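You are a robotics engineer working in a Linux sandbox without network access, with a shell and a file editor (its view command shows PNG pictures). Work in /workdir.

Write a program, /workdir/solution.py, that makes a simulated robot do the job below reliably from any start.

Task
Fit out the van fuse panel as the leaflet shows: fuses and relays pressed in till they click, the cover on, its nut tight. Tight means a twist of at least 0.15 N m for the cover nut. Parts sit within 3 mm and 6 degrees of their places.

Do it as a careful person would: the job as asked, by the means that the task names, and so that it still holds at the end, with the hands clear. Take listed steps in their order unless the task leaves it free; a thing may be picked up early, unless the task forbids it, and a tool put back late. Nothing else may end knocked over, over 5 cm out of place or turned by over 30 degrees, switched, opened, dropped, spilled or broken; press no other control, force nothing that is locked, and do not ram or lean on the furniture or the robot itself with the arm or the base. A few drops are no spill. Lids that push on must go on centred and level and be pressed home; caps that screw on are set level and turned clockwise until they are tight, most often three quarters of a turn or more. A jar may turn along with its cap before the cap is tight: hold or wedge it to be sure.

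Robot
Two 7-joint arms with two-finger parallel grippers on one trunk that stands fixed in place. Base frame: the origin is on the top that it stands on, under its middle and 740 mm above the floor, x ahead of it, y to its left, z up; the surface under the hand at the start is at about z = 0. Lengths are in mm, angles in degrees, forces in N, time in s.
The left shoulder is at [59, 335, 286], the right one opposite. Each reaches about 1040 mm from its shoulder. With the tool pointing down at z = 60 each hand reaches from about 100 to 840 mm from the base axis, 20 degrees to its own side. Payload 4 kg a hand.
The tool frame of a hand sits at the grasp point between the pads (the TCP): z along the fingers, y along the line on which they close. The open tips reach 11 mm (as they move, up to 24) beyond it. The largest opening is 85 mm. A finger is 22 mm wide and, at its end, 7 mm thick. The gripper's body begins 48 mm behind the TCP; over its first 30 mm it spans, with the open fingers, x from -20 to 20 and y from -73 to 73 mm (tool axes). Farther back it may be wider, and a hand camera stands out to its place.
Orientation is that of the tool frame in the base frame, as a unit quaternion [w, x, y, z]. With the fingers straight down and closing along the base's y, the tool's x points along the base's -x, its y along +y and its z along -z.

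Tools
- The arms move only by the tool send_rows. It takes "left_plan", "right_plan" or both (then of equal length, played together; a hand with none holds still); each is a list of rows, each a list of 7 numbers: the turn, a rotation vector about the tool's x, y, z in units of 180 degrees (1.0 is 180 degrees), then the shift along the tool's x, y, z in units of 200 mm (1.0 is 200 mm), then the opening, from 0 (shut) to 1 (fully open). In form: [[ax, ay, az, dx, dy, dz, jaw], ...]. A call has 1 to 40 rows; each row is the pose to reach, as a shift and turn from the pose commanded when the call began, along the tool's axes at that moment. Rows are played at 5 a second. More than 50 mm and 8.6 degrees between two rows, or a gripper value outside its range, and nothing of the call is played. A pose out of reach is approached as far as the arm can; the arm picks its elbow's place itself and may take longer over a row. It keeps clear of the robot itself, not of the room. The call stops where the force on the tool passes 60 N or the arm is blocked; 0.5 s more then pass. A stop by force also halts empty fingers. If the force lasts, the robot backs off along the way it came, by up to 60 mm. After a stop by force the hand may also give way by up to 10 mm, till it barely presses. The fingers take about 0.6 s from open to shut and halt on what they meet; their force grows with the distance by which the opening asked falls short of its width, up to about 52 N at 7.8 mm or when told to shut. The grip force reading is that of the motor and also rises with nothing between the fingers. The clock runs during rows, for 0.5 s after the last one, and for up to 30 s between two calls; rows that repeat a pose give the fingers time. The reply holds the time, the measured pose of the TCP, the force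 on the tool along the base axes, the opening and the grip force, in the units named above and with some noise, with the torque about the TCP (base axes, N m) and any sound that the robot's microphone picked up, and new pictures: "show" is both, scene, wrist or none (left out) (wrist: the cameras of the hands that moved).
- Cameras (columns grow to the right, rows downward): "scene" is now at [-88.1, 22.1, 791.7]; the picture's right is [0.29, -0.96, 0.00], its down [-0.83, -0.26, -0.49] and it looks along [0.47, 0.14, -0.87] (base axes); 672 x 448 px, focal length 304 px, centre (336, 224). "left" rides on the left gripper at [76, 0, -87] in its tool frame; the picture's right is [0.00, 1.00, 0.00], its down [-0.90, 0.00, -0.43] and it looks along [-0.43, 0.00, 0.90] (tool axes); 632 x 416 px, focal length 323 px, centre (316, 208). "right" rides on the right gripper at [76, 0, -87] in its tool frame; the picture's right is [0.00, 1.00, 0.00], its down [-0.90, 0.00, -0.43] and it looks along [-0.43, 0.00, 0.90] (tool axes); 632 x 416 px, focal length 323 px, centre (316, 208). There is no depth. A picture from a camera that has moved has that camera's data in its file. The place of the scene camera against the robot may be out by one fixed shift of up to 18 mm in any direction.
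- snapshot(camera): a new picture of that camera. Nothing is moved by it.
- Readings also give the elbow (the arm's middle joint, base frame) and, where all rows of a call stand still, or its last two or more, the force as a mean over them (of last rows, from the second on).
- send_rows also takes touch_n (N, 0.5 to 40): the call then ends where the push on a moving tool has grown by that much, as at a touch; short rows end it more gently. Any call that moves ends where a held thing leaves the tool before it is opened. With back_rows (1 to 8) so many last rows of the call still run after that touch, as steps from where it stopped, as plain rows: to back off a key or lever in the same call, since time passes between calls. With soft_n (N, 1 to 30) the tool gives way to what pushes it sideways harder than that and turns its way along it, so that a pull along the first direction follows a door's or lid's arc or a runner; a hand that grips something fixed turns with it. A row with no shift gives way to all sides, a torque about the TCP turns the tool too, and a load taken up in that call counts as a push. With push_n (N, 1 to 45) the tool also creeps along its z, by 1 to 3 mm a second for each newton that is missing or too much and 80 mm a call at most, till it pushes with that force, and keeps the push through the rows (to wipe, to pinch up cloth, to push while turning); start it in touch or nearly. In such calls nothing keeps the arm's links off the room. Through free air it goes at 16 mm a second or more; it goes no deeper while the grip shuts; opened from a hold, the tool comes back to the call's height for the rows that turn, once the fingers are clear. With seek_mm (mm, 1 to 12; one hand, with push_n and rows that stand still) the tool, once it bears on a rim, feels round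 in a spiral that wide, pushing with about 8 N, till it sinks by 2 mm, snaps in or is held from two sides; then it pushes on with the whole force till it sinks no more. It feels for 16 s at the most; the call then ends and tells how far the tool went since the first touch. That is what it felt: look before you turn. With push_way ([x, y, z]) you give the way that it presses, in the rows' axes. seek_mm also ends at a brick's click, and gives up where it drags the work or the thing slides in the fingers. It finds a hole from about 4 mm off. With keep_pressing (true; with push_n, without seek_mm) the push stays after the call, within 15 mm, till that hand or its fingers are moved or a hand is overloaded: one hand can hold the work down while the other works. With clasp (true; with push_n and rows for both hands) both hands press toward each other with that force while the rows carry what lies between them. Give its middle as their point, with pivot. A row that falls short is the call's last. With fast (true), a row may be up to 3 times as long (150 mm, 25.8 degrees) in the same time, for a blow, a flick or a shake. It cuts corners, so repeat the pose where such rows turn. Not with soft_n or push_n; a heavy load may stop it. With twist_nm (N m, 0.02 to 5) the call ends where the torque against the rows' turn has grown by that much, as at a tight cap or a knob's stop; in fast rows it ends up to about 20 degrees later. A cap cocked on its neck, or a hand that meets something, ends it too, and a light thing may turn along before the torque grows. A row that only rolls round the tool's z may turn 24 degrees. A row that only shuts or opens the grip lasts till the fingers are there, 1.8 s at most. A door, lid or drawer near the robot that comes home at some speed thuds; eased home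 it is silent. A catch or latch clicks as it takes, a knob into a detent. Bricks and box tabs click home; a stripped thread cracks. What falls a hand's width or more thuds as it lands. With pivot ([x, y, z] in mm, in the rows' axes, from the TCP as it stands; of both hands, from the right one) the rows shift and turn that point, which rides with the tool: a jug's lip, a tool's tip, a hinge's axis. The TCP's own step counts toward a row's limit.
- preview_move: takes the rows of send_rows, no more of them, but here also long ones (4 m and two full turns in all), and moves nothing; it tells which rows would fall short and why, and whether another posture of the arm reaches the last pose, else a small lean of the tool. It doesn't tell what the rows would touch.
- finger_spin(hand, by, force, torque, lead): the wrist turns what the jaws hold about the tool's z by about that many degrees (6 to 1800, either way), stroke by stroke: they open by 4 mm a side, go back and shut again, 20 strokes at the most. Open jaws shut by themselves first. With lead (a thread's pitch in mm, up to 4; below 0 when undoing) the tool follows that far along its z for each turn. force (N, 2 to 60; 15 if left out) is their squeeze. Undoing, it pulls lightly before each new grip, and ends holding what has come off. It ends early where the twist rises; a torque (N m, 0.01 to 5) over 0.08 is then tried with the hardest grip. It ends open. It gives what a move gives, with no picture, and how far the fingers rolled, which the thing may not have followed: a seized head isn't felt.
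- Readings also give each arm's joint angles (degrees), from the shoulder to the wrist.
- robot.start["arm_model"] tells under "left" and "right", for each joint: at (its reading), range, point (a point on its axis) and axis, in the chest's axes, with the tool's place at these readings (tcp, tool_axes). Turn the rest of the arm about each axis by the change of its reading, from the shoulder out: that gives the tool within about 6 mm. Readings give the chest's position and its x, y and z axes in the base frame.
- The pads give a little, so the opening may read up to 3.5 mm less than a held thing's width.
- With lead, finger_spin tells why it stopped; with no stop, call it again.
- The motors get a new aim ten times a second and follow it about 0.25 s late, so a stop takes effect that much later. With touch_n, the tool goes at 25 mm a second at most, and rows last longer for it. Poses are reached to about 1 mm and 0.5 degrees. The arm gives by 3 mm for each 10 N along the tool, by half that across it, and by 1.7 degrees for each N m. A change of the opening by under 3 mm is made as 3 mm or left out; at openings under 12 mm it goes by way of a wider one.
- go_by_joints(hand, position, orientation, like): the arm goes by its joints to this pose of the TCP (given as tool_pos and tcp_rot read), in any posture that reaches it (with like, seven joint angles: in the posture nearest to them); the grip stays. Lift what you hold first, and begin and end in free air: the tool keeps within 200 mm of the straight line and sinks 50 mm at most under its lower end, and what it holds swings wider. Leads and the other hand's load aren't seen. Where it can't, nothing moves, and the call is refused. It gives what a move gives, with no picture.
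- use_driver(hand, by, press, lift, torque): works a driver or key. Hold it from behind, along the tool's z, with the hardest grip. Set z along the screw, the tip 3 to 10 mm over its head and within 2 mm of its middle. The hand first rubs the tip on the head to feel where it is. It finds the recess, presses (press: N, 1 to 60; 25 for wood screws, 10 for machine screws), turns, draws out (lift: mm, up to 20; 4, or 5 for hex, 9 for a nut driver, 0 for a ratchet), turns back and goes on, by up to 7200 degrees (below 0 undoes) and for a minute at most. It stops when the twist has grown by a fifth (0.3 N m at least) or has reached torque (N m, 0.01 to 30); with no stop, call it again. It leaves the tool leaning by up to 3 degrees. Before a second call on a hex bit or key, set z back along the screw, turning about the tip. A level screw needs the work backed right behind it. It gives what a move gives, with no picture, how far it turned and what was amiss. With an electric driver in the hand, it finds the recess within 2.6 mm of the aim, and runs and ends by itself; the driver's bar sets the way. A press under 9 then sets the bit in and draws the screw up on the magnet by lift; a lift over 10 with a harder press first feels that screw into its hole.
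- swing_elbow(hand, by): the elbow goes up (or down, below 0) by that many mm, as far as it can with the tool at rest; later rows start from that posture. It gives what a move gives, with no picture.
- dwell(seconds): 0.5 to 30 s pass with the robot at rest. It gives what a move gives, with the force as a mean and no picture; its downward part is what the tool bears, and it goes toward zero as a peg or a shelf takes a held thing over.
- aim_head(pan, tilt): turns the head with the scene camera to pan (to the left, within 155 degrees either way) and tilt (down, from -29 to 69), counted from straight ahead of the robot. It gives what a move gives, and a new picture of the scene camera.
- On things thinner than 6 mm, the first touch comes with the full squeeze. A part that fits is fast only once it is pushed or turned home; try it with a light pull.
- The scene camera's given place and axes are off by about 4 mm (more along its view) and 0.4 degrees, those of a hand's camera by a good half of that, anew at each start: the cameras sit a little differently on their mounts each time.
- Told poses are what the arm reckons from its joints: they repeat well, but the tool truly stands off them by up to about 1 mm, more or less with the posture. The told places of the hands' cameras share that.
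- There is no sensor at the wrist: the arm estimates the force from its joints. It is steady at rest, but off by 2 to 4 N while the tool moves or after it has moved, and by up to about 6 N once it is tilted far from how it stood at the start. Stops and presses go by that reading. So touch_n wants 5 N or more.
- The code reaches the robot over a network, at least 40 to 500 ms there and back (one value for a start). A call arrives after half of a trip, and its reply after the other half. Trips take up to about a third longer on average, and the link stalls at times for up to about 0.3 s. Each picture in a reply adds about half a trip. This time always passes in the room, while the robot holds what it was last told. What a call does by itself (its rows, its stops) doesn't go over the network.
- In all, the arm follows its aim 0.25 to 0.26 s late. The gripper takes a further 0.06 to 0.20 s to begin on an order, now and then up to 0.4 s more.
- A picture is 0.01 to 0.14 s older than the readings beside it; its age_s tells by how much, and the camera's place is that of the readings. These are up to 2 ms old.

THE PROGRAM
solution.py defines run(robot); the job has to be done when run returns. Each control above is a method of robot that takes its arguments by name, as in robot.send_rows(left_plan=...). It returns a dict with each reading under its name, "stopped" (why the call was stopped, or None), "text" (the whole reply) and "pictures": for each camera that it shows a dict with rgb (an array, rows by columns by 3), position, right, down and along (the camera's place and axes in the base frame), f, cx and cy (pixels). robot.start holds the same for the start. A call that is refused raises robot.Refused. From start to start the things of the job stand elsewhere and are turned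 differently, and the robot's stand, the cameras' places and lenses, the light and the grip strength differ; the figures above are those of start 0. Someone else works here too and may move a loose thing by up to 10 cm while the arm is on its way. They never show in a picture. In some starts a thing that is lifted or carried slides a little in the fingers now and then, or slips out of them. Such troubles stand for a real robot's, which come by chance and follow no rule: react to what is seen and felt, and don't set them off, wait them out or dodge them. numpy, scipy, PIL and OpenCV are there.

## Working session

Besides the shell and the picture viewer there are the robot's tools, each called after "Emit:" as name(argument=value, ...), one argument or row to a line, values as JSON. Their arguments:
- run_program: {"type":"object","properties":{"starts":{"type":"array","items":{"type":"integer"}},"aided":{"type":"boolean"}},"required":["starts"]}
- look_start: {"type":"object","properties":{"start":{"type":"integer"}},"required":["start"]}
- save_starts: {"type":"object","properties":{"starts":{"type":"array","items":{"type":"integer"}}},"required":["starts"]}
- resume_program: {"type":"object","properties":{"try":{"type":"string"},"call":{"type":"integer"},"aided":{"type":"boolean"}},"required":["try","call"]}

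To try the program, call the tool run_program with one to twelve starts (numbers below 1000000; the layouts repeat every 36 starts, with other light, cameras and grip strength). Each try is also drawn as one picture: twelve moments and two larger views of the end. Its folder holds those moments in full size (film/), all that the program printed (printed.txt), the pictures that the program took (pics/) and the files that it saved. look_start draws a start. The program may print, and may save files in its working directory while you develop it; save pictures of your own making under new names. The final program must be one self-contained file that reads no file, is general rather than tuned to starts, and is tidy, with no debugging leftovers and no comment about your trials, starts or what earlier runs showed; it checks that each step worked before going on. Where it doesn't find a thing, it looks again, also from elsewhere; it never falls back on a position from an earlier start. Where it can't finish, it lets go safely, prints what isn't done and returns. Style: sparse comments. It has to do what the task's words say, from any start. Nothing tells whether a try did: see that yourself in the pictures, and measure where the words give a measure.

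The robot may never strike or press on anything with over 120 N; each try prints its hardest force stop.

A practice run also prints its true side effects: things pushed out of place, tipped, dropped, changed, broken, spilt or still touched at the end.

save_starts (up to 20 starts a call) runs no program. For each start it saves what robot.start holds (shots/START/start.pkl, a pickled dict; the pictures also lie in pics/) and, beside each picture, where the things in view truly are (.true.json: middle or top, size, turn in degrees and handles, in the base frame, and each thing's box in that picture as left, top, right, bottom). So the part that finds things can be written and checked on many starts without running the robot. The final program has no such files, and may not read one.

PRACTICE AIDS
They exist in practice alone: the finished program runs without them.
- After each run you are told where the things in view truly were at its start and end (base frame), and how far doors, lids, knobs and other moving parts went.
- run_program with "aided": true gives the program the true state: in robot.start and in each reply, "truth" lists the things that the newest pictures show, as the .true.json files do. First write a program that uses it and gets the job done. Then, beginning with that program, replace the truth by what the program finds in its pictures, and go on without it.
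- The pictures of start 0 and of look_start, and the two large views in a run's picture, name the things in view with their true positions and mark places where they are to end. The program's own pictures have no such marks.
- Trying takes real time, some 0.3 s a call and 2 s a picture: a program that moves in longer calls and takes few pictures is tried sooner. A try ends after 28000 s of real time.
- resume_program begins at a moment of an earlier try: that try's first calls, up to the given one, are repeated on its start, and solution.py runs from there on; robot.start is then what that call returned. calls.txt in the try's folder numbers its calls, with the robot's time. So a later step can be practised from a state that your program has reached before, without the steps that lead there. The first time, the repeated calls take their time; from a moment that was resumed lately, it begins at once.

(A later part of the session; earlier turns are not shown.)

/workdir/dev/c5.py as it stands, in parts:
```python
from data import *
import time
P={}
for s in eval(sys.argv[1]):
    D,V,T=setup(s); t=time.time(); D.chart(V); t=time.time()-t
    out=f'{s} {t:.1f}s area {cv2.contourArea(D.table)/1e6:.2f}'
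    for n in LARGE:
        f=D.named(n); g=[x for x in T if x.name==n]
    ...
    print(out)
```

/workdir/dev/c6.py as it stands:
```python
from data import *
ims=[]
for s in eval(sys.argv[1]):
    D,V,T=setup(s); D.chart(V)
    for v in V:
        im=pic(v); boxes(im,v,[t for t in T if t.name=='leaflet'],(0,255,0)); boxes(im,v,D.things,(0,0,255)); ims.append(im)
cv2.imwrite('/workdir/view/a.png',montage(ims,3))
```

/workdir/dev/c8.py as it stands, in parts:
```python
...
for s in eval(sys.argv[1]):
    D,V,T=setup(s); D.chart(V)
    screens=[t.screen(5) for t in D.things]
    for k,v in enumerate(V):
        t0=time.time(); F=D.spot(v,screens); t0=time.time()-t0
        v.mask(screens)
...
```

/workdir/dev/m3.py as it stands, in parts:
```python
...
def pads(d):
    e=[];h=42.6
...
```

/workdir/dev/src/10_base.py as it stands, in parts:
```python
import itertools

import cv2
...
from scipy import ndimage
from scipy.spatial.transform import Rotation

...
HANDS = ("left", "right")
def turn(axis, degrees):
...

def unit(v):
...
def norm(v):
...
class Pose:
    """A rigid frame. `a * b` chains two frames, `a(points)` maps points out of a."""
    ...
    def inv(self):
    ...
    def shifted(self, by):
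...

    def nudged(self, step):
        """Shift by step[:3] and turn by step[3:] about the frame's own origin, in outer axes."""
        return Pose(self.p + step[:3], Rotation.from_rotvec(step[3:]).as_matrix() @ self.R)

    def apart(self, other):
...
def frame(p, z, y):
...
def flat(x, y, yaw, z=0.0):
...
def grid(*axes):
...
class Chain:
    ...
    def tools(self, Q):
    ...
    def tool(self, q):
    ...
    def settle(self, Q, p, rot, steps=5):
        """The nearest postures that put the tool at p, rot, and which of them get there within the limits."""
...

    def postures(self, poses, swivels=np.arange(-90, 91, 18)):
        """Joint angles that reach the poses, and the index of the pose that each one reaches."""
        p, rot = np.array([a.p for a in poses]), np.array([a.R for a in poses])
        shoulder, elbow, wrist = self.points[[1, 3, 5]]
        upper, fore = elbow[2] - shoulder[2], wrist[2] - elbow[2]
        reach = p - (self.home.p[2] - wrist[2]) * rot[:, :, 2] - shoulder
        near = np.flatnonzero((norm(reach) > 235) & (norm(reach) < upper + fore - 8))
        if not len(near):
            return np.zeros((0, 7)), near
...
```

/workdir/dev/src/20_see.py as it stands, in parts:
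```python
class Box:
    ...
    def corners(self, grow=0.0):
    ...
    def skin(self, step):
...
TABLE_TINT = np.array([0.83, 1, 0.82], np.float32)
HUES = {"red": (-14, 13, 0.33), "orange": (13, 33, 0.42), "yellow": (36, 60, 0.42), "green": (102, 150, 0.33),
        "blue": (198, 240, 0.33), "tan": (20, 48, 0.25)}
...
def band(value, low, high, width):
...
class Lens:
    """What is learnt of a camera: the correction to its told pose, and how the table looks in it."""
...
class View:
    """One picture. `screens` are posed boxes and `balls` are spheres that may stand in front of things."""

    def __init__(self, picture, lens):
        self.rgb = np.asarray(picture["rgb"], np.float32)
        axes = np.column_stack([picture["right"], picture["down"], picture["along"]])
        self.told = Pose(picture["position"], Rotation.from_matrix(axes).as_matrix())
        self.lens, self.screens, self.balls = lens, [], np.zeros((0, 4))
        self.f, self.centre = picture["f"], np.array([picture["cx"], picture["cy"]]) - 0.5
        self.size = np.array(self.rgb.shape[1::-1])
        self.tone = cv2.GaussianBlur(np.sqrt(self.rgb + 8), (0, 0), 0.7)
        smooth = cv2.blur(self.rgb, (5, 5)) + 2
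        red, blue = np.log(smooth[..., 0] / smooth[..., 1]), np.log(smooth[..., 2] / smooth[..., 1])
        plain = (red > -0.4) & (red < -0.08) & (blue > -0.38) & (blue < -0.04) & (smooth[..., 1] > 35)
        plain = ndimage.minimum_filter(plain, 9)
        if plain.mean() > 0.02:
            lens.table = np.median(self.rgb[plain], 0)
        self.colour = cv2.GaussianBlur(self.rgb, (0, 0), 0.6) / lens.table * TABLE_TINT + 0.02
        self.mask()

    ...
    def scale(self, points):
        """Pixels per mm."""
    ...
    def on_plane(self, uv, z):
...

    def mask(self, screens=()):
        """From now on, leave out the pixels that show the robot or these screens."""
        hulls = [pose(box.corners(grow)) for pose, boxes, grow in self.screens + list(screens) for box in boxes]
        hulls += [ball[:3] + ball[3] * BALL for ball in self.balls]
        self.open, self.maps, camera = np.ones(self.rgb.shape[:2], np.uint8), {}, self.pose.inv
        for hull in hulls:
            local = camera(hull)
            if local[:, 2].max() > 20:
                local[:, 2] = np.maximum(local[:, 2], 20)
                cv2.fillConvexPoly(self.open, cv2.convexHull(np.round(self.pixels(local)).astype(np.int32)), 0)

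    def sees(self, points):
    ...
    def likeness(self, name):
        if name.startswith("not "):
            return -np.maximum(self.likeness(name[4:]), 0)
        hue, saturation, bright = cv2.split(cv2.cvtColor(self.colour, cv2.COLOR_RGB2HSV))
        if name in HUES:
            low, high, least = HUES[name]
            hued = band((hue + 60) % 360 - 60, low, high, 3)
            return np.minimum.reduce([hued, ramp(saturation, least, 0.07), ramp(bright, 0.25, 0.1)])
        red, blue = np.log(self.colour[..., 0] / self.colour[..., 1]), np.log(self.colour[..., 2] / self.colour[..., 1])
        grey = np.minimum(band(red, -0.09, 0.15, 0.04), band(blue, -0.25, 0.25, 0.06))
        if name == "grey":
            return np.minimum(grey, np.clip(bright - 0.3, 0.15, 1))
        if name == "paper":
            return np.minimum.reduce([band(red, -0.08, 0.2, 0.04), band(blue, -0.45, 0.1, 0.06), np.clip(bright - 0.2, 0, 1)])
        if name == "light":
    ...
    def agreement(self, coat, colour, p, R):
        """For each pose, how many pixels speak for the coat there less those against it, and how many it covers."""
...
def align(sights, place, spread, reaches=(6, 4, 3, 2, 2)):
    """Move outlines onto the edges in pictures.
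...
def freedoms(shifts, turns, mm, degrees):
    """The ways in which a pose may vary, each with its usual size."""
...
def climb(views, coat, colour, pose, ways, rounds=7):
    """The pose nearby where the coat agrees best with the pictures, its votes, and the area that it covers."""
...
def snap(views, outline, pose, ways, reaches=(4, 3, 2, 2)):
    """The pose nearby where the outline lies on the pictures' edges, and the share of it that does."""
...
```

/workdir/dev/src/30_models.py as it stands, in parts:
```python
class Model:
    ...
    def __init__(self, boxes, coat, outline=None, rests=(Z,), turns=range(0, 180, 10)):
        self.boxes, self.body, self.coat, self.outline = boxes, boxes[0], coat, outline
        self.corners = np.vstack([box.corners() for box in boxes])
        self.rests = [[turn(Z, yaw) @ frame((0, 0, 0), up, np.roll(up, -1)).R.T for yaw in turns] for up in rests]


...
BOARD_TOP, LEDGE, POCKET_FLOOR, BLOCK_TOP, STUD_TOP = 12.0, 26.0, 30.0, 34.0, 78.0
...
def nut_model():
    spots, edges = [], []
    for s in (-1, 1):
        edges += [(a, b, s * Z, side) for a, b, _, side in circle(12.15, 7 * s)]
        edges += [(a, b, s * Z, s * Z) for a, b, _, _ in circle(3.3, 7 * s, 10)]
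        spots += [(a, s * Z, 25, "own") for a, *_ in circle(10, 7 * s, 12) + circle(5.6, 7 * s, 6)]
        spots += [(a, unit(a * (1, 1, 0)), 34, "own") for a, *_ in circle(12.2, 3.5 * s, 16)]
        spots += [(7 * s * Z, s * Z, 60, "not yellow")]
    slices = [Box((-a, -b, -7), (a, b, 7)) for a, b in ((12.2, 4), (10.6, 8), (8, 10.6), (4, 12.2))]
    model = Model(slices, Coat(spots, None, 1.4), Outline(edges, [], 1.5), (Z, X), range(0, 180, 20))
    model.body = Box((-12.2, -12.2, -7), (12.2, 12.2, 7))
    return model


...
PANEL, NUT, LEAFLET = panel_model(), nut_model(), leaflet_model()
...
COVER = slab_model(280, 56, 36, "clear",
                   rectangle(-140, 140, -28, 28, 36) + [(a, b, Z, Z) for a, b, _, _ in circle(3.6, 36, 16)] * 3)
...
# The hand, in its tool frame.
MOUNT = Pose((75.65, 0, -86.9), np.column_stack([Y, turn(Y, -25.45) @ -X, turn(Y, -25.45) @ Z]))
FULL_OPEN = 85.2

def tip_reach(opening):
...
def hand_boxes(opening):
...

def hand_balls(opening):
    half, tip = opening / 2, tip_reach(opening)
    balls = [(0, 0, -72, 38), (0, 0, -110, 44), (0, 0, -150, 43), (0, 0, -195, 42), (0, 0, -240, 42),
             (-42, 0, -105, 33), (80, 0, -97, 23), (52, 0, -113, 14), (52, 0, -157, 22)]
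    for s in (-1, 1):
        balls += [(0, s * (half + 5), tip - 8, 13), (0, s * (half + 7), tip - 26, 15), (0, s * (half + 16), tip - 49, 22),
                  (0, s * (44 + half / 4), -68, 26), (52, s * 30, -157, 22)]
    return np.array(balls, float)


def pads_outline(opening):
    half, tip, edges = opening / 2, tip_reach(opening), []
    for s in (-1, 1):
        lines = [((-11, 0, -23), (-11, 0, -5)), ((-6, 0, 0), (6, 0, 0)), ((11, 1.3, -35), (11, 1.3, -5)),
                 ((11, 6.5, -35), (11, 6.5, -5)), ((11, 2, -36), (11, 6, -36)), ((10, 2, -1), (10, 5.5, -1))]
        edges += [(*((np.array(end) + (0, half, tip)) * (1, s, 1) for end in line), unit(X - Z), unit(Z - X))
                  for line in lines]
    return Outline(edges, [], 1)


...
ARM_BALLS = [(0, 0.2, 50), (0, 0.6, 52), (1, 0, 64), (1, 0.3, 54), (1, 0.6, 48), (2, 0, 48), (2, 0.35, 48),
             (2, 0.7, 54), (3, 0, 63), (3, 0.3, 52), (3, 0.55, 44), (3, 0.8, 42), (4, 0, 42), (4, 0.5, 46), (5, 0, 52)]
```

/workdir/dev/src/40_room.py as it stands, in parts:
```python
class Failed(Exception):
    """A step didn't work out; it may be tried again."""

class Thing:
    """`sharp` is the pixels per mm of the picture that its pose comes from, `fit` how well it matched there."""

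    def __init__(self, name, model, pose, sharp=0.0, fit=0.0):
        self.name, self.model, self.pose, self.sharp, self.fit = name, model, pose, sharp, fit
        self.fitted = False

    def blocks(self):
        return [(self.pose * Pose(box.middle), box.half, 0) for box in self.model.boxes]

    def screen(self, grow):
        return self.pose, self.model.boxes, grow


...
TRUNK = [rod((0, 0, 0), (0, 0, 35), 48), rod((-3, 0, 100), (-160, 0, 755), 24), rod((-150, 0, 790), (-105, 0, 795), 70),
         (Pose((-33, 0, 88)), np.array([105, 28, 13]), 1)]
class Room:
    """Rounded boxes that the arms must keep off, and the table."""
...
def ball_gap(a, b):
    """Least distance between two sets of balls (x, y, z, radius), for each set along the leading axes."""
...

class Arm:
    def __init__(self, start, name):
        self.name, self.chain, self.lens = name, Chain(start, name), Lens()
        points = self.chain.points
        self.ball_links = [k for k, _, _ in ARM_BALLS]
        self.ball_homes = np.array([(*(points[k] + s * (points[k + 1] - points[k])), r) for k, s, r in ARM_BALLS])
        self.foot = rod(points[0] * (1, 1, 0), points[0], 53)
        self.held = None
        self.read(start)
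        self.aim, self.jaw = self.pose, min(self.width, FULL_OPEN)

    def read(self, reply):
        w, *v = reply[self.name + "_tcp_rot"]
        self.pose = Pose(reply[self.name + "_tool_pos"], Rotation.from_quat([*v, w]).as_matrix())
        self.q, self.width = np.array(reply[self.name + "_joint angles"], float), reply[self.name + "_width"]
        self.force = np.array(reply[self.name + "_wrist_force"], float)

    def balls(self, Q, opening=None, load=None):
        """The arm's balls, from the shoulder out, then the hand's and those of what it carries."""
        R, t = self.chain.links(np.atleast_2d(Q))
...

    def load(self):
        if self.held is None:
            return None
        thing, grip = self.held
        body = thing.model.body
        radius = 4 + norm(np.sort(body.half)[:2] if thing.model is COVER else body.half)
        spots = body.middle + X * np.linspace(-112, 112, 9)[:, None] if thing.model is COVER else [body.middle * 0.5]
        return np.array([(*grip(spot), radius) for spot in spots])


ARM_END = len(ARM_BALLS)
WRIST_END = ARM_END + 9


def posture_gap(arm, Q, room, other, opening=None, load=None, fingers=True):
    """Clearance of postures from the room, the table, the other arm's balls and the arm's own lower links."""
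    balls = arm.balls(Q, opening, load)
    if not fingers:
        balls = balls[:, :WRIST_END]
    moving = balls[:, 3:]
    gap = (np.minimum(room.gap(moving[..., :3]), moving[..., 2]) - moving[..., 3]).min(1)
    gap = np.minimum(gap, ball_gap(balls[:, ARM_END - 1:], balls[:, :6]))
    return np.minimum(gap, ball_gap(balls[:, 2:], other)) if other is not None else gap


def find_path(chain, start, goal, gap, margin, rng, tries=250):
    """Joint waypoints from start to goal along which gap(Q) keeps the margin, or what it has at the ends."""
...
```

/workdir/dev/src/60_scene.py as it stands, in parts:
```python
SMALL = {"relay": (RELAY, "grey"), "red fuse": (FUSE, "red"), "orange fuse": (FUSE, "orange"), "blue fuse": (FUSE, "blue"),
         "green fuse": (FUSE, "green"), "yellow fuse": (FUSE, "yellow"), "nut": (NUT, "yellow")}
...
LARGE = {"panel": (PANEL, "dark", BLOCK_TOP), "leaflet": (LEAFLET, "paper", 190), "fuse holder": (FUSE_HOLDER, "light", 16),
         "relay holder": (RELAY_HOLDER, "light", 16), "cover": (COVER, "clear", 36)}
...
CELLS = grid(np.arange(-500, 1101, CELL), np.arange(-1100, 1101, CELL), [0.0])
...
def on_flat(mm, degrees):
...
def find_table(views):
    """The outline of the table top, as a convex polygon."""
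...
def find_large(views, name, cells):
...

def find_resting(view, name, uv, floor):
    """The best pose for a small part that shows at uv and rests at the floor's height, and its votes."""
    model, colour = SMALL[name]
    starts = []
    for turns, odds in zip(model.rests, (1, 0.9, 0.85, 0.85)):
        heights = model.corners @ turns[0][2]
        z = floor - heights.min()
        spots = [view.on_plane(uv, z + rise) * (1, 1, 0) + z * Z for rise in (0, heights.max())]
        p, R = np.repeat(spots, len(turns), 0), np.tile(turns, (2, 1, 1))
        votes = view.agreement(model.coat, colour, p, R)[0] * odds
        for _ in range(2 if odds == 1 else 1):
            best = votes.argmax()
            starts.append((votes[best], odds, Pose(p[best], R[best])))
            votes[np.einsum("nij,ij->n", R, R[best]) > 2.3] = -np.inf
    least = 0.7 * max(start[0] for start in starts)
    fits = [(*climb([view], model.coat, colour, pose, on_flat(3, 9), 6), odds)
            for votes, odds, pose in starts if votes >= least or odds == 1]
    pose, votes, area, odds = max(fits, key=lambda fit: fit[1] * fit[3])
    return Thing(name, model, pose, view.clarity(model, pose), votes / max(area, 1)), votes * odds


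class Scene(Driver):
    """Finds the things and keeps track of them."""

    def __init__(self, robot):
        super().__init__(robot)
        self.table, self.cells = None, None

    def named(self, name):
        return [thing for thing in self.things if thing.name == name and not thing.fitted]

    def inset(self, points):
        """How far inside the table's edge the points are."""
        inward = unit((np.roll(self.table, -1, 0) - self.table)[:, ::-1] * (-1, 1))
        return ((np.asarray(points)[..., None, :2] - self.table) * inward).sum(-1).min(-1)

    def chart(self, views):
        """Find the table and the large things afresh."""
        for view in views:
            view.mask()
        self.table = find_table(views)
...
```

```bash
cd /workdir/dev; python3 - <<'EOF'
s=open('src/20_see.py').read()
s=s.replace('''HUES = {"red": (-14, 13, 0.33), "orange": (13, 33, 0.42), "yellow": (36, 60, 0.42), "green": (102, 150, 0.33),''','''HUES = {"red": (-14, 13, 0.33), "orange": (13, 32, 0.48), "yellow": (33, 60, 0.53), "green": (102, 150, 0.33),''')
s=s.replace('''    """One picture. `screens` are posed boxes and `balls` are spheres that may stand in front of things."""''','''    """One picture. `screens` and `fingers` are posed boxes, `balls` spheres, that show the robot itself."""''')
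s=s.replace("self.lens, self.screens, self.balls = lens, [], np.zeros((0, 4))","self.lens, self.screens, self.fingers, self.balls = lens, [], [], np.zeros((0, 4))")
s=s.replace('''    def mask(self, screens=()):
        """From now on, leave out the pixels that show the robot or these screens."""
        hulls = [pose(box.corners(grow)) for pose, boxes, grow in self.screens + list(screens) for box in boxes]
''','''    def mask(self, screens=(), fingers=True):
        """From now on, leave out the pixels that show the robot or these screens."""
        screens = self.screens + self.fingers * fingers + list(screens)
        hulls = [pose(box.corners(grow)) for pose, boxes, grow in screens for box in boxes]
''')
open('src/20_see.py','w').write(s)

s=open('src/10_base.py').read()
s=s.replace("import itertools\n","import functools\nimport itertools\n")
s=s.replace("def postures(self, poses, swivels=np.arange(-90, 91, 18)):","def postures(self, poses, swivels=np.arange(-88, 89, 22)):")
s=s.replace('''    def nudged(self, step):''','''    def back(self, by):
        return self.shifted(-by * self.R[:, 2])

    def nudged(self, step):''')
open('src/10_base.py','w').write(s)

s=open('src/30_models.py').read()
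old=s[s.index('def hand_balls'):s.index('def pads_outline')]
new='''WRIST_BALLS = np.array([(0, 0, -110, 44), (0, 0, -150, 43), (0, 0, -195, 42), (0, 0, -240, 42), (-42, 0, -105, 33),
                        (80, 0, -97, 23), (52, 0, -113, 14), (52, -30, -157, 22), (52, 0, -157, 22), (52, 30, -157, 22)], float)


def hand_balls(opening):
    half, tip = opening / 2, tip_reach(opening)
    balls = [(0, 0, -72, 38)]
    for s in (-1, 1):
        balls += [(0, s * (half + 5), tip - 8, 13), (0, s * (half + 7), tip - 26, 15), (0, s * (half + 16), tip - 49, 22),
                  (0, s * (44 + half / 4), -68, 26)]
    return np.vstack([WRIST_BALLS, balls])


@functools.cache
def hand_skin(opening):
    return np.vstack([box.skin(5 if box.middle[2] > -20 else 9) for box in hand_boxes(opening)])


'''
s=s.replace(old,new)
s=s.replace('''        self.rests = [[turn(Z, yaw)''','''        low, high = self.corners.min(0), self.corners.max(0)
        half = (high - low) / 2
        count = int(np.ceil(half[0] / half[1]))
        self.balls = np.array([(*((low + high) / 2 + x * X), norm(half / (count, 1, 1)))
                               for x in half[0] * (np.arange(1, 2 * count) / count - 1)])
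        self.rests = [[turn(Z, yaw)''')
s=s.replace('''    slices = [Box((-a, -b, -7), (a, b, 7)) for a, b in ((12.2, 4), (10.6, 8), (8, 10.6), (4, 12.2))]
''','''    slices = [Box((-a, -b, -7), (a, b, 7)) for a, b in ((12.2, 3), (10.6, 7), (7, 10.6), (3, 12.2))]
''')
s=s.replace('''MOUNT = Pose(''','''DOWN = np.diag([-1.0, 1, -1])
MOUNT = Pose(''')
open('src/30_models.py','w').write(s)

s=open('src/40_room.py').read()
old=s[s.index('    def load(self):'):s.index('def posture_gap')]
new='''    def load(self):
        return None if self.held is None else placed(self.held.model.balls, self.grip)


def placed(balls, pose):
    return np.column_stack([pose(balls[:, :3]), balls[:, 3]])


ARM_END = len(ARM_BALLS)
WRIST_END = ARM_END + len(WRIST_BALLS)


'''
s=s.replace(old,new)
s=s.replace("        self.held = None\n","        self.held, self.grip = None, None\n")
s=s.replace("class Arm:\n",'''class Arm:
    """`aim` is the pose commanded; `held` is the thing in the hand, and `grip` its pose in the tool's frame."""

''')
s=s.replace('''        self.force = np.array(reply[self.name + "_wrist_force"], float)
''','''        self.force = np.array(reply[self.name + "_wrist_force"], float)
        if self.held:
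            self.held.pose = self.pose * self.grip
''')
open('src/40_room.py','w').write(s)
EOF
cat > src/50_drive.py <<'EOF'


class Driver:
    """The robot's calls, with a record of where the arms are and of what stands round them."""

    def __init__(self, robot):
        self.robot, self.rng = robot, np.random.default_rng(0)
        self.arms = [Arm(robot.start, name) for name in HANDS]
        self.head = Lens()
        self.things, self.walls = [], []

    def other(self, arm):
        return self.arms[1 - self.arms.index(arm)]

    def room(self, without=None):
        skipped = [without] + [arm.held for arm in self.arms]
        blocks = [block for thing in self.things if thing not in skipped for block in thing.blocks()]
        return Room(TRUNK + [arm.foot for arm in self.arms] + self.walls + blocks)

    def call(self, control, **arguments):
        try:
            reply = getattr(self.robot, control)(**arguments)
        except self.robot.Refused as refusal:
            raise Failed(f"{control} was refused: {refusal}") from None
        if "left_tool_pos" in reply:
            for arm in self.arms:
                arm.read(reply)
        return reply

    def view(self, picture, arm=None):
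        view = View(picture, arm.lens if arm else self.head)
        view.arm, view.width = arm, arm and arm.width
        view.screens = [(pose, [Box(-half, half)], radius) for pose, half, radius in TRUNK[:2] + TRUNK[3:]]
        view.screens += [(pose, [Box(-half, half)], 48) for pose, half, _ in (a.foot for a in self.arms)]
        view.balls = np.vstack([a.balls(a.q, load=a.load())[0, :ARM_END if a is arm else None] for a in self.arms])
        view.balls[:, 3] += 3 if arm else 12
        if arm:
            view.tool = Pose(arm.pose.p, view.told.R @ MOUNT.R.T)
            view.told = view.tool * MOUNT
            view.fingers = [(view.tool, hand_boxes(arm.width)[:10], 1)]
        view.mask()
        return view

    def look(self, arm=None):
        camera = arm.name if arm else "scene"
        return self.view(self.call("snapshot", camera=camera)["pictures"][camera], arm)

    def move(self, arm, *poses, jaw=None, step=25, hold=1, **options):
        """Go straight through the poses; the jaw takes its new opening from the first row on."""
        if jaw is not None:
            arm.jaw = float(np.clip(jaw, 0, FULL_OPEN))
        origin, last, way = arm.aim, arm.aim, []
        for pose in poses or [arm.aim]:
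            far, angle = last.apart(pose)
            change = np.r_[pose.p - last.p, Pose(R=pose.R @ last.R.T).rotvec]
            count = int(max(1, np.ceil(far / step), np.ceil(angle / 6)))
            way += [last.nudged(change * k / count) for k in range(1, count + 1)]
            last = pose
        local = [origin.inv * pose for pose in way + way[-1:] * hold]
        rows = [[*(pose.rotvec / np.pi).tolist(), *(pose.p / 200).tolist(), arm.jaw / FULL_OPEN] for pose in local]
        reply = self.call("send_rows", **{arm.name + "_plan": rows}, **options)
        far, angle = arm.pose.apart(last)
        if reply["stopped"]:
            arm.aim = arm.pose
        elif "push_n" in options:
            arm.aim = arm.pose.back(GIVE * arm.force @ arm.pose.R[:, 2])
        else:
            arm.aim = arm.pose if (far > 1.8 or angle > 2) and norm(arm.force) < 6 else last
        return reply

    def swing(self, arm, q, target=None):
        """Go by the joints to a posture, in legs short enough to keep near the straight line."""
        legs = [q]
        while legs:
            p = arm.chain.tools(np.linspace(arm.q, legs[-1], 15))[0]
            line = p[-1] - p[0]
            stray = norm(p - p[0] - np.clip((p - p[0]) @ line / max(line @ line, 1), 0, 1)[:, None] * line).max()
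            if stray > 120 or p[:, 2].min() < min(p[0, 2], p[-1, 2]) - 25:
                legs.append((arm.q + legs[-1]) / 2)
                continue
            leg = legs.pop()
            pose = target if target is not None and not legs else arm.chain.tool(leg)
            x, y, z, w = Rotation.from_matrix(pose.R).as_quat().tolist()
            reply = self.call("go_by_joints", hand=arm.name, position=pose.p.tolist(), orientation=[w, x, y, z],
                              like=leg.tolist())
            arm.aim = pose
            if reply["stopped"] or arm.pose.apart(pose)[0] > 5:
                arm.aim = arm.pose
                raise Failed(f"the {arm.name} arm didn't get through: {reply['stopped']}")

    def route(self, arm, q, margin=20):
        room, load = self.room(), arm.load()
        other = self.other(arm)
        other = other.balls(other.q, load=other.load())[0]
        return find_path(arm.chain, arm.q, q, lambda Q: posture_gap(arm, Q, room, other, load=load), margin, self.rng)

    def follow(self, arm, path, target=None):
        for waypoint in path[1:-1]:
            self.swing(arm, waypoint)
        self.swing(arm, path[-1], target)
EOF
sed -i 's/^FULL_OPEN = 85.2/FULL_OPEN = 85.2\nGIVE = 0.3  # mm per N along the tool/' src/30_models.py
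python3 - <<'EOF'
s=open('/workdir/dev/src/60_scene.py').read()
s=s[:s.index('def find_resting')]
s+='''def find_resting(view, name, uv, floor):
    """The best pose for a small part that shows at uv and rests at the floor's height, and its merit."""
    model, colour = SMALL[name]
    starts = []
    for turns, odds in zip(model.rests, (1, 0.8, 0.8, 0.8)):
        heights = model.corners @ turns[0][2]
        z = floor - heights.min()
        spots = [view.on_plane(uv, z + rise) * (1, 1, 0) + z * Z for rise in (0, heights.max())]
        p, R = np.repeat(spots, len(turns), 0), np.tile(turns, (2, 1, 1))
        votes = view.agreement(model.coat, colour, p, R)[0]
        for _ in range(2 if odds == 1 else 1):
            best = votes.argmax()
            starts.append((votes[best], odds, Pose(p[best], R[best])))
            votes[np.einsum("nij,ij->n", R, R[best]) > 2.3] = -np.inf
    least, fits = 0.7 * max(start[0] for start in starts), []
    for votes, odds, pose in starts:
        if votes >= least or odds == 1:
            pose, votes, area = climb([view], model.coat, colour, pose, on_flat(3, 9), 6)
            merit = votes * odds
            if view.scale(pose.p) > 0.9:
                pose, share = snap([view], model.outline, pose, on_flat(1.5, 4))
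                merit *= 0.3 + share
            fits.append((Thing(name, model, pose, view.clarity(model, pose), votes / max(area, 1)), merit))
    return max(fits, key=lambda fit: fit[1])


class Scene(Driver):
    """Finds the things and keeps track of them."""

    def __init__(self, robot):
        super().__init__(robot)
        self.table, self.cells, self.seen = None, None, None

    def named(self, name):
        """The things of that name that are not yet fitted, the surest first."""
        return sorted((t for t in self.things if t.name == name and not t.fitted), key=lambda t: -t.sharp * t.fit)

    @property
    def panel(self):
        return self.named("panel")[0]

    def loose(self, thing):
        return not thing.fitted and all(arm.held is not thing for arm in self.arms)

    def inset(self, points):
        """How far inside the table's edge the points are."""
        inward = unit((np.roll(self.table, -1, 0) - self.table)[:, ::-1] * (-1, 1))
        return ((np.asarray(points)[..., None, :2] - self.table) * inward).sum(-1).min(-1)

    def lay_out(self, views):
        """Find the table, and wall it round so that the arms keep out of what stands beyond it."""
        for view in views:
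            view.mask()
        self.table = find_table(views)
        self.cells = CELLS[self.inset(CELLS) > 0]
        self.seen = np.zeros(len(self.cells))
        middle, size, yaw = cv2.minAreaRect(self.table)
        self.walls = [(flat(*middle, yaw + 90 * k) * Pose((size[k % 2] / 2 + 270, 0, 0)), np.array([100, 1200, 420]), 0)
                      for k in range(4)]

    def chart(self, views, names):
        """Find these large things afresh."""
        for name in names:
            before = list(LARGE)[:list(LARGE).index(name)]
            for view in views:
                view.mask([t.screen(6) for t in self.things if t.name in before or not self.loose(t)])
            found = find_large(views, name, self.cells)
            if found and found.fit > 0.38:
                if found.sharp > 0.5 and found.model.outline and name != "panel":
                    found.pose = snap(views, found.model.outline, found.pose, on_flat(2, 0.7))[0]
                self.things = [thing for thing in self.things if thing.name != name] + [found]

    def calibrate(self, views):
        """Fit the panel and the cameras' mounts together, to the edges of the panel and of the finger pads."""
        near = [view for view in views if view.arm]
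        for view in views:
            view.mask()
        panel = climb(near, PANEL.coat, None, self.panel.pose, on_flat(10, 2))[0]
        panel = snap(near, PANEL.outline, panel, on_flat(4, 1), (8, 6, 4, 3))[0]
        shown = climb([view for view in views if not view.arm], PANEL.coat, None, panel, freedoms((X, Y), (), 10, 0))[0]
        self.head.fix = Pose((panel.p - shown.p) @ views[0].told.R)
        lenses = [self.head] + [arm.lens for arm in self.arms]
        fixes = [lens.fix for lens in lenses]
        sights = [(PANEL.outline, view) for view in views]
        for view in near:
            bare = copy.copy(view)
            bare.mask(fingers=False)
            sights.append((pads_outline(view.width), bare))

        def place(x):
            cameras = [(fix * Pose().nudged(step)).inv for fix, step in zip(fixes, x[6:].reshape(3, 6))]
            return [cameras[lenses.index(view.lens)] * (view.told.inv * panel.nudged(x[:6]) if outline is PANEL.outline
                                                        else MOUNT.inv) for outline, view in sights]

        spread = [3, 3, 0.3, 0.001, 0.001, 0.02, 6, 6, 10, 0.007, 0.007, 0.007] + [1.5, 1.5, 4, 0.004, 0.004, 0.004] * 2
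        x, share = align(sights, place, spread, (8, 6, 4, 3, 2, 2))
        if share < 0.3:
            raise Failed("the panel's edges aren't seen")
        self.panel.pose = panel.nudged(x[:6])
        for lens, fix, step in zip(lenses, fixes, x[6:].reshape(3, 6)):
            lens.fix = fix * Pose().nudged(step)

    def spot(self, view):
        """The small parts that a picture shows."""
        found, screens = [], [t.screen(3) for t in self.things if t.name in LARGE or not self.loose(t)]
        view.mask(screens)
        for paint in ("light", "red", "orange", "blue", "green", "yellow"):
            names = [name for name, (_, colour) in SMALL.items() if colour == paint.replace("light", "grey")]
            for _ in range(2):
                count = len(found)
                _, _, stats, middles = cv2.connectedComponentsWithStats(np.uint8(view.paint(paint) > 0))
                for pixels, uv in zip(stats[1:, 4], middles[1:]):
                    point = view.on_plane(uv, 10)
                    area = pixels / view.scale(point) ** 2
                    if (200 if paint == "light" else 110) < area < 2600 and pixels > 9 and self.inset(point) > -10:
                        thing = max((find_resting(view, name, uv, 0) for name in names), key=lambda fit: fit[1])[0]
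                        if thing.fit > 0.3 and thing.sharp > 0.08:
                            found.append(thing)
                if len(found) == count:
                    break
                view.mask(screens + [thing.screen(1.5) for thing in found[:None]])
        view.mask(screens)
        return found

    def notice(self, view):
        """Bring what is known up to date with a picture."""
        for name in list(LARGE)[1:]:
            known = [thing for thing in self.things if thing.name == name]
            if not known or self.loose(known[0]) and self.in_doubt(view, known[0]):
                self.chart([view], [name])
        found = self.spot(view)
        self.seen = np.maximum(self.seen, view.scale(self.cells) * view.sees(self.cells + 5 * Z))
        loose = [thing for thing in self.things if thing.name in SMALL and self.loose(thing)]
        self.things = [thing for thing in self.things if thing not in loose]
        unseen = [thing for thing in loose if view.clarity(thing.model, thing.pose) < min(0.9 * thing.sharp, 0.7)]
        kept = []
        for thing in sorted(found + unseen, key=lambda thing: -min(thing.sharp, 0.7)):
            if all(norm(thing.pose.p - k.pose.p) > 14 + 16 * (thing.name == k.name and (k in found) != (thing in found))
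                   for k in kept):
                kept.append(thing)
        self.things += kept

    def in_doubt(self, view, thing):
        """Whether a picture shows a large thing better than it is known, or shows that it has gone."""
        view.mask([t.screen(3) for t in self.things if t.name == "panel" or not self.loose(t)])
        votes, area = view.agreement(thing.model.coat, None, thing.pose.p[None], thing.pose.R[None])
        clarity = view.clarity(thing.model, thing.pose)
        if clarity > 0.15 * view.scale(thing.pose.p) and votes < 0.15 * area:
            thing.sharp = 0
        return clarity >= min(thing.sharp, 0.6)

    def gauge(self, view):
        """Measure how the thing lies in the hand that took the picture."""
        arm, thing = view.arm, view.arm.held
        coat, colour = thing.model.coat, SMALL[thing.name][1] if thing.name in SMALL else None
        across, closing, along = view.tool.R.T
        view.mask(fingers=False)
        pose = view.tool * arm.grip
        if thing.model is not COVER:
            pose, votes, area = climb([view], coat, colour, pose, freedoms((across, along), (closing,), 2.5, 7))
            if votes < 0.2 * area:
                raise Failed(f"the {thing.name} isn't seen in the hand")
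        pose, share = snap([view], thing.model.outline, pose, freedoms((across, along), (closing,), 2, 3), (8, 5, 3, 2, 2))
        arm.grip, thing.pose = view.tool.inv * pose, pose

    def panel_in(self, view):
        """The panel's pose as this picture shows it."""
        view.mask([thing.screen(2) for thing in self.things if thing.name != "panel"])
        pose, share = snap([view], PANEL.outline, self.panel.pose, on_flat(1, 0.2))
        return pose if share > 0.3 else self.panel.pose
'''
s=s.replace("found[:None]","found")
open('/workdir/dev/src/60_scene.py','w').write(s)
EOF
sed -i 's/^import functools/import copy\nimport functools/' src/10_base.py
sed -i 's/D.chart(V)/D.lay_out(V); D.chart(V,LARGE)/' c5.py c6.py c8.py; sed -i 's/F=D.spot(v,screens)/F=D.spot(v)/' c8.py; python3 c8.py 'range(18,36)' | grep -v 's: [0-9]*$'
```

```text
18 v0 0.7s: [relay d24 a104 up0 fit0.86 s0.14] MISS green fuse s0.39 8
19 v0 0.4s: [nut d16 a0 up0 fit0.45 s0.35] 7
20 v0 0.5s: [relay d17 a90 up2 fit0.76 s0.38] [nut d16 a0 up0 fit0.72 s0.33] 8
21 v0 0.5s: [nut d20 a0 up0 fit0.57 s0.15] 9
22 v0 0.6s: [nut d27 a0 up0 fit0.79 s0.41] 8
22 v1 0.1s: [relay FALSE d126 a21 up0 fit0.92 s0.09] 1
23 v0 0.7s: [nut d19 a0 up0 fit0.58 s0.34] MISS relay s0.30 8
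24 v0 0.6s: [nut d11 a0 up0 fit0.66 s0.28] 7
25 v0 0.5s: [relay d9 a174 up0 fit0.88 s0.11] [nut d7 a0 up0 fit0.36 s0.29] 7
26 v0 0.4s: [relay d21 a88 up0 fit0.61 s0.26] [nut d22 a0 up0 fit0.55 s0.35] 8
28 v0 0.5s: [relay d8 a85 up0 fit0.58 s0.39] 8
29 v0 0.4s: [nut d7 a0 up0 fit0.59 s0.33] 8
30 v0 0.7s: [relay d14 a83 up0 fit0.70 s0.32] [relay FALSE d142 a90 up0 fit0.83 s0.34] 9
31 v0 0.9s: [relay d16 a170 up0 fit0.81 s0.12] [relay d18 a73 up0 fit0.47 s0.35] 9
32 v0 0.8s: [relay d12 a169 up0 fit0.61 s0.29] [relay d10 a87 up0 fit0.76 s0.28] [blue fuse d9 a165 up0 fit0.48 s0.21] [nut FALSE d14 a0 up0 fit0.70 s0.25] [nut d10 a0 up0 fit0.54 s0.26] MISS yellow fuse s0.20 MISS yellow fuse s0.25 8
32 v1 0.3s: [nut FALSE d179 a0 up0 fit0.36 s0.72] 6
33 v0 0.5s: [relay d17 a90 up2 fit0.91 s0.34] [nut FALSE d8 a0 up2 fit0.61 s0.23] MISS yellow fuse s0.23 MISS nut s0.22 7
34 v0 0.6s: [nut FALSE d18 a0 up0 fit0.56 s0.29] [nut d20 a0 up0 fit0.32 s0.30] MISS yellow fuse s0.29 9
34 v2 0.2s: [relay d9 a179 up0 fit0.83 s0.48] 1
```

View /workdir/view/a.png

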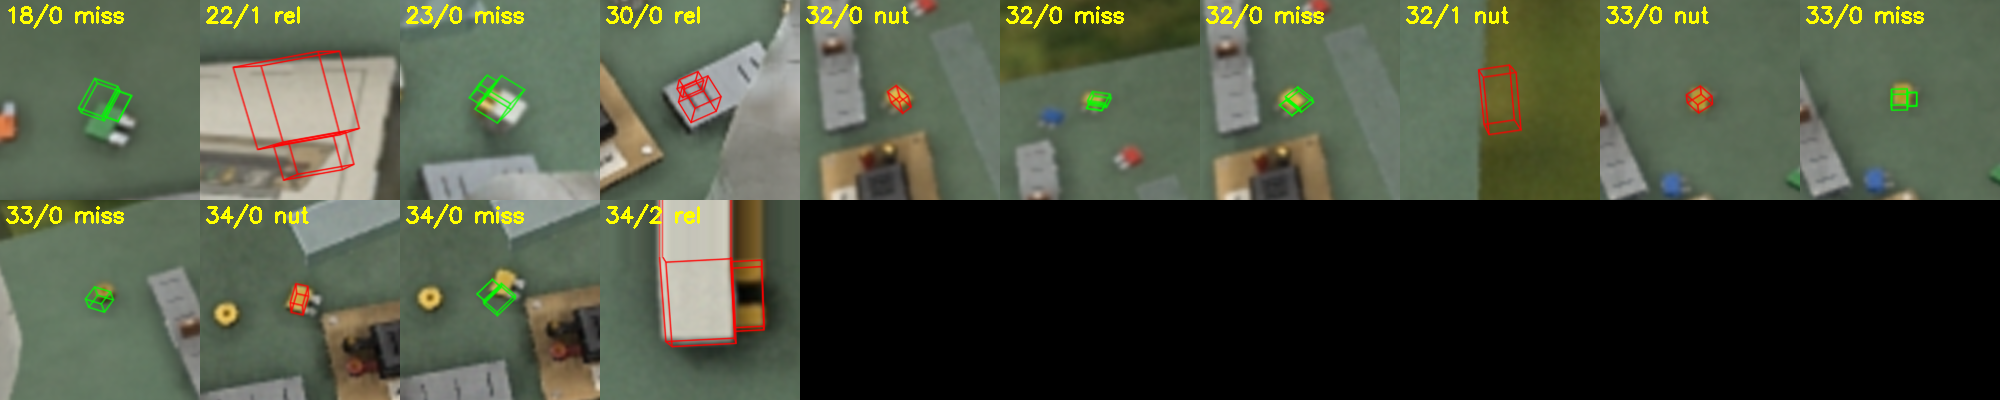

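```bash
cd /workdir/dev; python3 - <<'EOF'
s=open('src/20_see.py').read()
s=s.replace('''            hued = band(''','''            least *= 0.8 if self.told.p[2] > 600 else 1  # from afar, small things blur into the table
            hued = band(''')
open('src/20_see.py','w').write(s)
s=open('src/60_scene.py').read()
s=s.replace('''    for turns, odds in zip(model.rests, (1, 0.8, 0.8, 0.8)):''','''    for turns, odds in zip(model.rests, (1, 0.8, 0.8, 0.8) if view.scale(view.on_plane(uv, floor)) > 0.6 else (1,)):''')
s=s.replace("self.inset(point) > -10:","self.inset(point) > 0:")
open('src/60_scene.py','w').write(s)
EOF
python3 c8.py 'range(36)' | grep -v 's: [0-9]*$'
cat > src/70_reach.py <<'EOF'


Stroke = collections.namedtuple("Stroke", "cost arm start end q_start q_end index")


def hand_gap(room, pose, opening, back):
    """Clearance of the fingers and the palm while they go from the pose by the vector `back`."""
    points = pose(hand_skin(round(opening)))
    return min(room.gap(points + np.linspace(0, 1, 5)[:, None, None] * back, 10).min(), points[:, 2].min() + 1.5)


class Mover(Scene):
    """Chooses postures, keeps the arms out of each other's way and takes the cameras where they are needed."""

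    def __init__(self, robot):
        super().__init__(robot)
        self.misses = []

    def strokes(self, arm, pairs, opening, load=None, without=None):
        """The ways in which the arm can make these straight moves, the cheapest first."""
        Q, index = arm.chain.postures([start for start, _ in pairs]) if pairs else ((), ())
        if not len(Q):
            return []
        room = self.room(without)
        gap = posture_gap(arm, Q, room, None, opening, load)
        Q, index, gap = Q[gap > 4], index[gap > 4], gap[gap > 4]
        if not len(Q):
            return []
        p, R = np.array([end.p for _, end in pairs])[index], np.array([end.R for _, end in pairs])[index]
        ends, good = arm.chain.settle(Q, p, R, 4)
        gap = np.minimum(gap + 10, posture_gap(arm, ends, room, None, opening, fingers=False))
        slack = np.minimum(arm.chain.slack(Q), arm.chain.slack(ends))
        good &= (gap > 5) & (np.abs(ends - Q).max(1) < 40)
        swing = np.abs(Q - arm.q) * (1, 1, 1, 1, 0.7, 0.7, 0.5)
        cost = 0.15 * swing.max(1) + 0.05 * swing.sum(1) + 3 * np.maximum(0, 15 - slack) + 1.5 * np.maximum(0, 30 - gap)
        for missed, q in self.misses:
            cost += 120 * (missed is arm) * np.exp(-(norm(Q - q) / 40) ** 2)
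        return [Stroke(cost[k], arm, *pairs[index[k]], Q[k], ends[k], index[k]) for k in np.argsort(cost) if good[k]]

    def goto(self, stroke, sight=()):
        """Take the arm to the stroke's start, the other arm first out of the way if need be."""
        arm, other = stroke.arm, self.other(stroke.arm)
        needed = np.vstack([*arm.balls([stroke.q_start, stroke.q_end], load=arm.load()), *sight])
        crowded = ball_gap(needed, other.balls(other.q, load=other.load())[0]) < 25
        path = not crowded and self.route(arm, stroke.q_start)
        if not path:
            self.park(other, np.vstack([needed, *arm.balls(np.linspace(arm.q, stroke.q_start, 6))]))
        self.travel(stroke, path)

    def travel(self, stroke, path=None):
        self.attempt = stroke.arm, stroke.q_start
        path = path or self.route(stroke.arm, stroke.q_start)
        if not path:
            raise Failed(f"no way for the {stroke.arm.name} arm")
        self.follow(stroke.arm, path, stroke.start)

    def park(self, arm, avoid):
        """Take an arm to a high place on its own side, well away from these balls."""
        side = np.sign(arm.chain.points[0, 1])
        poses = [Pose((x, side * y, z), turn(Z, yaw) @ DOWN)
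                 for x, y, z, yaw in grid((100, 300, 450), (300, 450, 650), (260, 400), range(0, 360, 90))]
        Q, _ = arm.chain.postures(poses, (-50, -25, 0, 25, 50))
        gap = posture_gap(arm, Q, self.room(), None, load=arm.load())
        apart = ball_gap(arm.balls(Q)[:, 3:], avoid)
        cost = 0.1 * np.abs(Q - arm.q).sum(1) + 5 * np.maximum(0, 50 - gap) + 3 * np.maximum(0, 90 - apart)
        for k in np.argsort(cost)[:12:3]:
            path = gap[k] > 20 and self.route(arm, Q[k])
            if path:
                return self.follow(arm, path)
        raise Failed(f"the {arm.name} arm can't get out of the way")

    def look_at(self, point, distance, wanted, arms, unlike=None):
        """A hand's picture of the point, with as many as may be of the wanted points in it."""
        room, poses, costs, sights = self.room(), [], [], []
        leans = [np.eye(3)] + [turn(Y, a) for a in (-40, -18, 18)] + [turn(X, a) for a in (-30, 30)]
        for yaw, lean in itertools.product(range(0, 360, 30), leans):
            R = turn(Z, yaw) @ DOWN @ lean @ MOUNT.R
            way = R @ unit((0, -0.18, 1))
            camera = Pose(point - distance * way, R)
            sight = point - np.arange(40, distance - 30, 15)[:, None] * way
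            if room.gap(sight).min() > 8 and (unlike is None or way @ unlike < 0.8):
                local = camera.inv(wanted)
                slopes = local[:, :2] / np.maximum(local[:, 2:], 1)
                shown = (np.abs(slopes[:, 0]) < 0.9) & (np.abs(slopes[:, 1] + 0.2) < 0.4) & (norm(local) < 1.5 * distance)
                poses.append(camera * MOUNT.inv)
                costs.append(60 * (1 + way[2]) - 60 * shown.mean())
                sights.append(np.column_stack([sight, np.full(len(sight), 10)]))
        options = [s for arm in arms for s in self.strokes(arm, [(pose, pose) for pose in poses], arm.width)]
        for stroke in sorted(options, key=lambda s: s.cost + costs[s.index]):
            if ball_gap(stroke.arm.balls(stroke.q_start)[0, :ARM_END], sights[stroke.index]) > 0:
                self.goto(stroke, [sights[stroke.index]])
                return self.look(stroke.arm)
        raise Failed("no hand can look there")

    def survey(self):
        pictures = self.robot.start["pictures"]
        views = [self.view(pictures["scene"])] + [self.view(pictures[arm.name], arm) for arm in self.arms]
        for arm in self.arms:
            self.move(arm, arm.aim.shifted(120 * Z))
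        views += [self.look(arm) for arm in (None, *self.arms)]
        for pan in (0, -45, 45, None):
            self.lay_out(views)
            self.chart(views, LARGE)
            if pan is None or self.named("panel") and self.named("leaflet"):
                break
            views.append(self.view(self.call("aim_head", pan=pan, tilt=55)["pictures"]["scene"]))
        if not self.named("panel"):
            raise Failed("the panel isn't found")
        for arm in self.arms:
            views.append(self.look_at(self.panel.pose((0, 0, BLOCK_TOP)), 270, self.panel.pose(PANEL.corners), [arm]))
        self.calibrate(views)
        self.chart(views, list(LARGE)[1:])
        for view in views[3:]:
            self.notice(view)

    def find(self, name, near):
        """The thing of that name; if it isn't known, the hands look for it, beginning near the given point."""
        for count in range(24):
            if self.named(name):
                return self.named(name)[0]
            if count == 12:
                self.seen[:] = 0
            free = self.room().gap(self.cells + 8 * Z) > 0
            want = np.maximum(0.65 - self.seen, 0) * free / (1 + (norm(self.cells - near) / 300) ** 3)
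            best = (want ** 0.5 * (np.exp(-(cdist(self.cells, self.cells) / 90) ** 2) @ want)).argmax()
            around = norm(self.cells - self.cells[best])
            try:
                self.notice(self.look_at(self.cells[best], 320, self.cells[(around < 300) & (want >= 0.2 * want[best])],
                                         self.arms))
            except Failed:
                self.misses.append(self.attempt)
            self.seen[around < 45] = 1
        raise Stuck(f"the {name} isn't found")
EOF
sed -i 's/^import copy/import collections\nimport copy/; s/^from scipy.spatial.transform import Rotation/from scipy.spatial.distance import cdist\nfrom scipy.spatial.transform import Rotation/' src/10_base.py
python3 - <<'EOF'
s=open('/workdir/dev/src/40_room.py').read()
s=s.replace('''class Thing:''','''class Stuck(Exception):
    """The job can't go on."""


class Thing:''')
open('/workdir/dev/src/40_room.py','w').write(s)
EOF
```

```text
0 v0 0.5s: MISS nut s0.27 8
1 v0 0.4s: [relay d30 a178 up0 fit0.38 s0.18] [relay FALSE d66 a142 up0 fit0.83 s0.10] 9
1 v1 0.3s: [relay d11 a170 up0 fit0.78 s0.20] 6
4 v1 0.3s: [yellow fuse FALSE d7 a90 up0 fit0.56 s0.30] MISS nut s0.65 7
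6 v0 0.4s: [relay FALSE d159 a65 up0 fit0.85 s0.20] 9
9 v0 0.4s: [relay d5 a179 up0 fit0.76 s0.31] [green fuse d14 a174 up0 fit0.57 s0.23] 8
9 v2 0.3s: [relay d4 a51 up0 fit0.48 s0.18] 5
10 v0 0.4s: [relay d10 a144 up0 fit0.36 s0.29] [relay FALSE d49 a110 up0 fit0.93 s0.26] [green fuse d6 a180 up0 fit0.63 s0.31] 10
15 v0 0.4s: [yellow fuse d18 a176 up0 fit0.68 s0.23] 9
17 v0 0.4s: [relay d9 a72 up0 fit0.63 s0.29] 9
18 v0 0.6s: [relay d24 a104 up0 fit0.86 s0.14] 9
22 v1 0.2s: [relay FALSE d126 a21 up0 fit0.92 s0.09] 1
23 v0 0.6s: MISS relay s0.30 8
25 v0 0.4s: [relay d9 a174 up0 fit0.88 s0.11] 7
26 v0 0.5s: [relay d21 a88 up0 fit0.61 s0.26] 8
30 v0 0.5s: [relay FALSE d142 a90 up0 fit0.83 s0.34] 9
33 v0 0.3s: [nut FALSE d8 a0 up2 fit0.89 s0.23] MISS yellow fuse s0.23 MISS nut s0.22 7
34 v0 0.3s: [relay d30 a176 up0 fit0.46 s0.27] [green fuse d21 a110 up0 fit0.86 s0.16] [yellow fuse d20 a160 up0 fit0.71 s0.28] 9
34 v2 0.2s: [relay d9 a179 up0 fit0.83 s0.48] 1
35 v0 0.3s: [orange fuse d12 a40 up0 fit0.87 s0.16] 6
```

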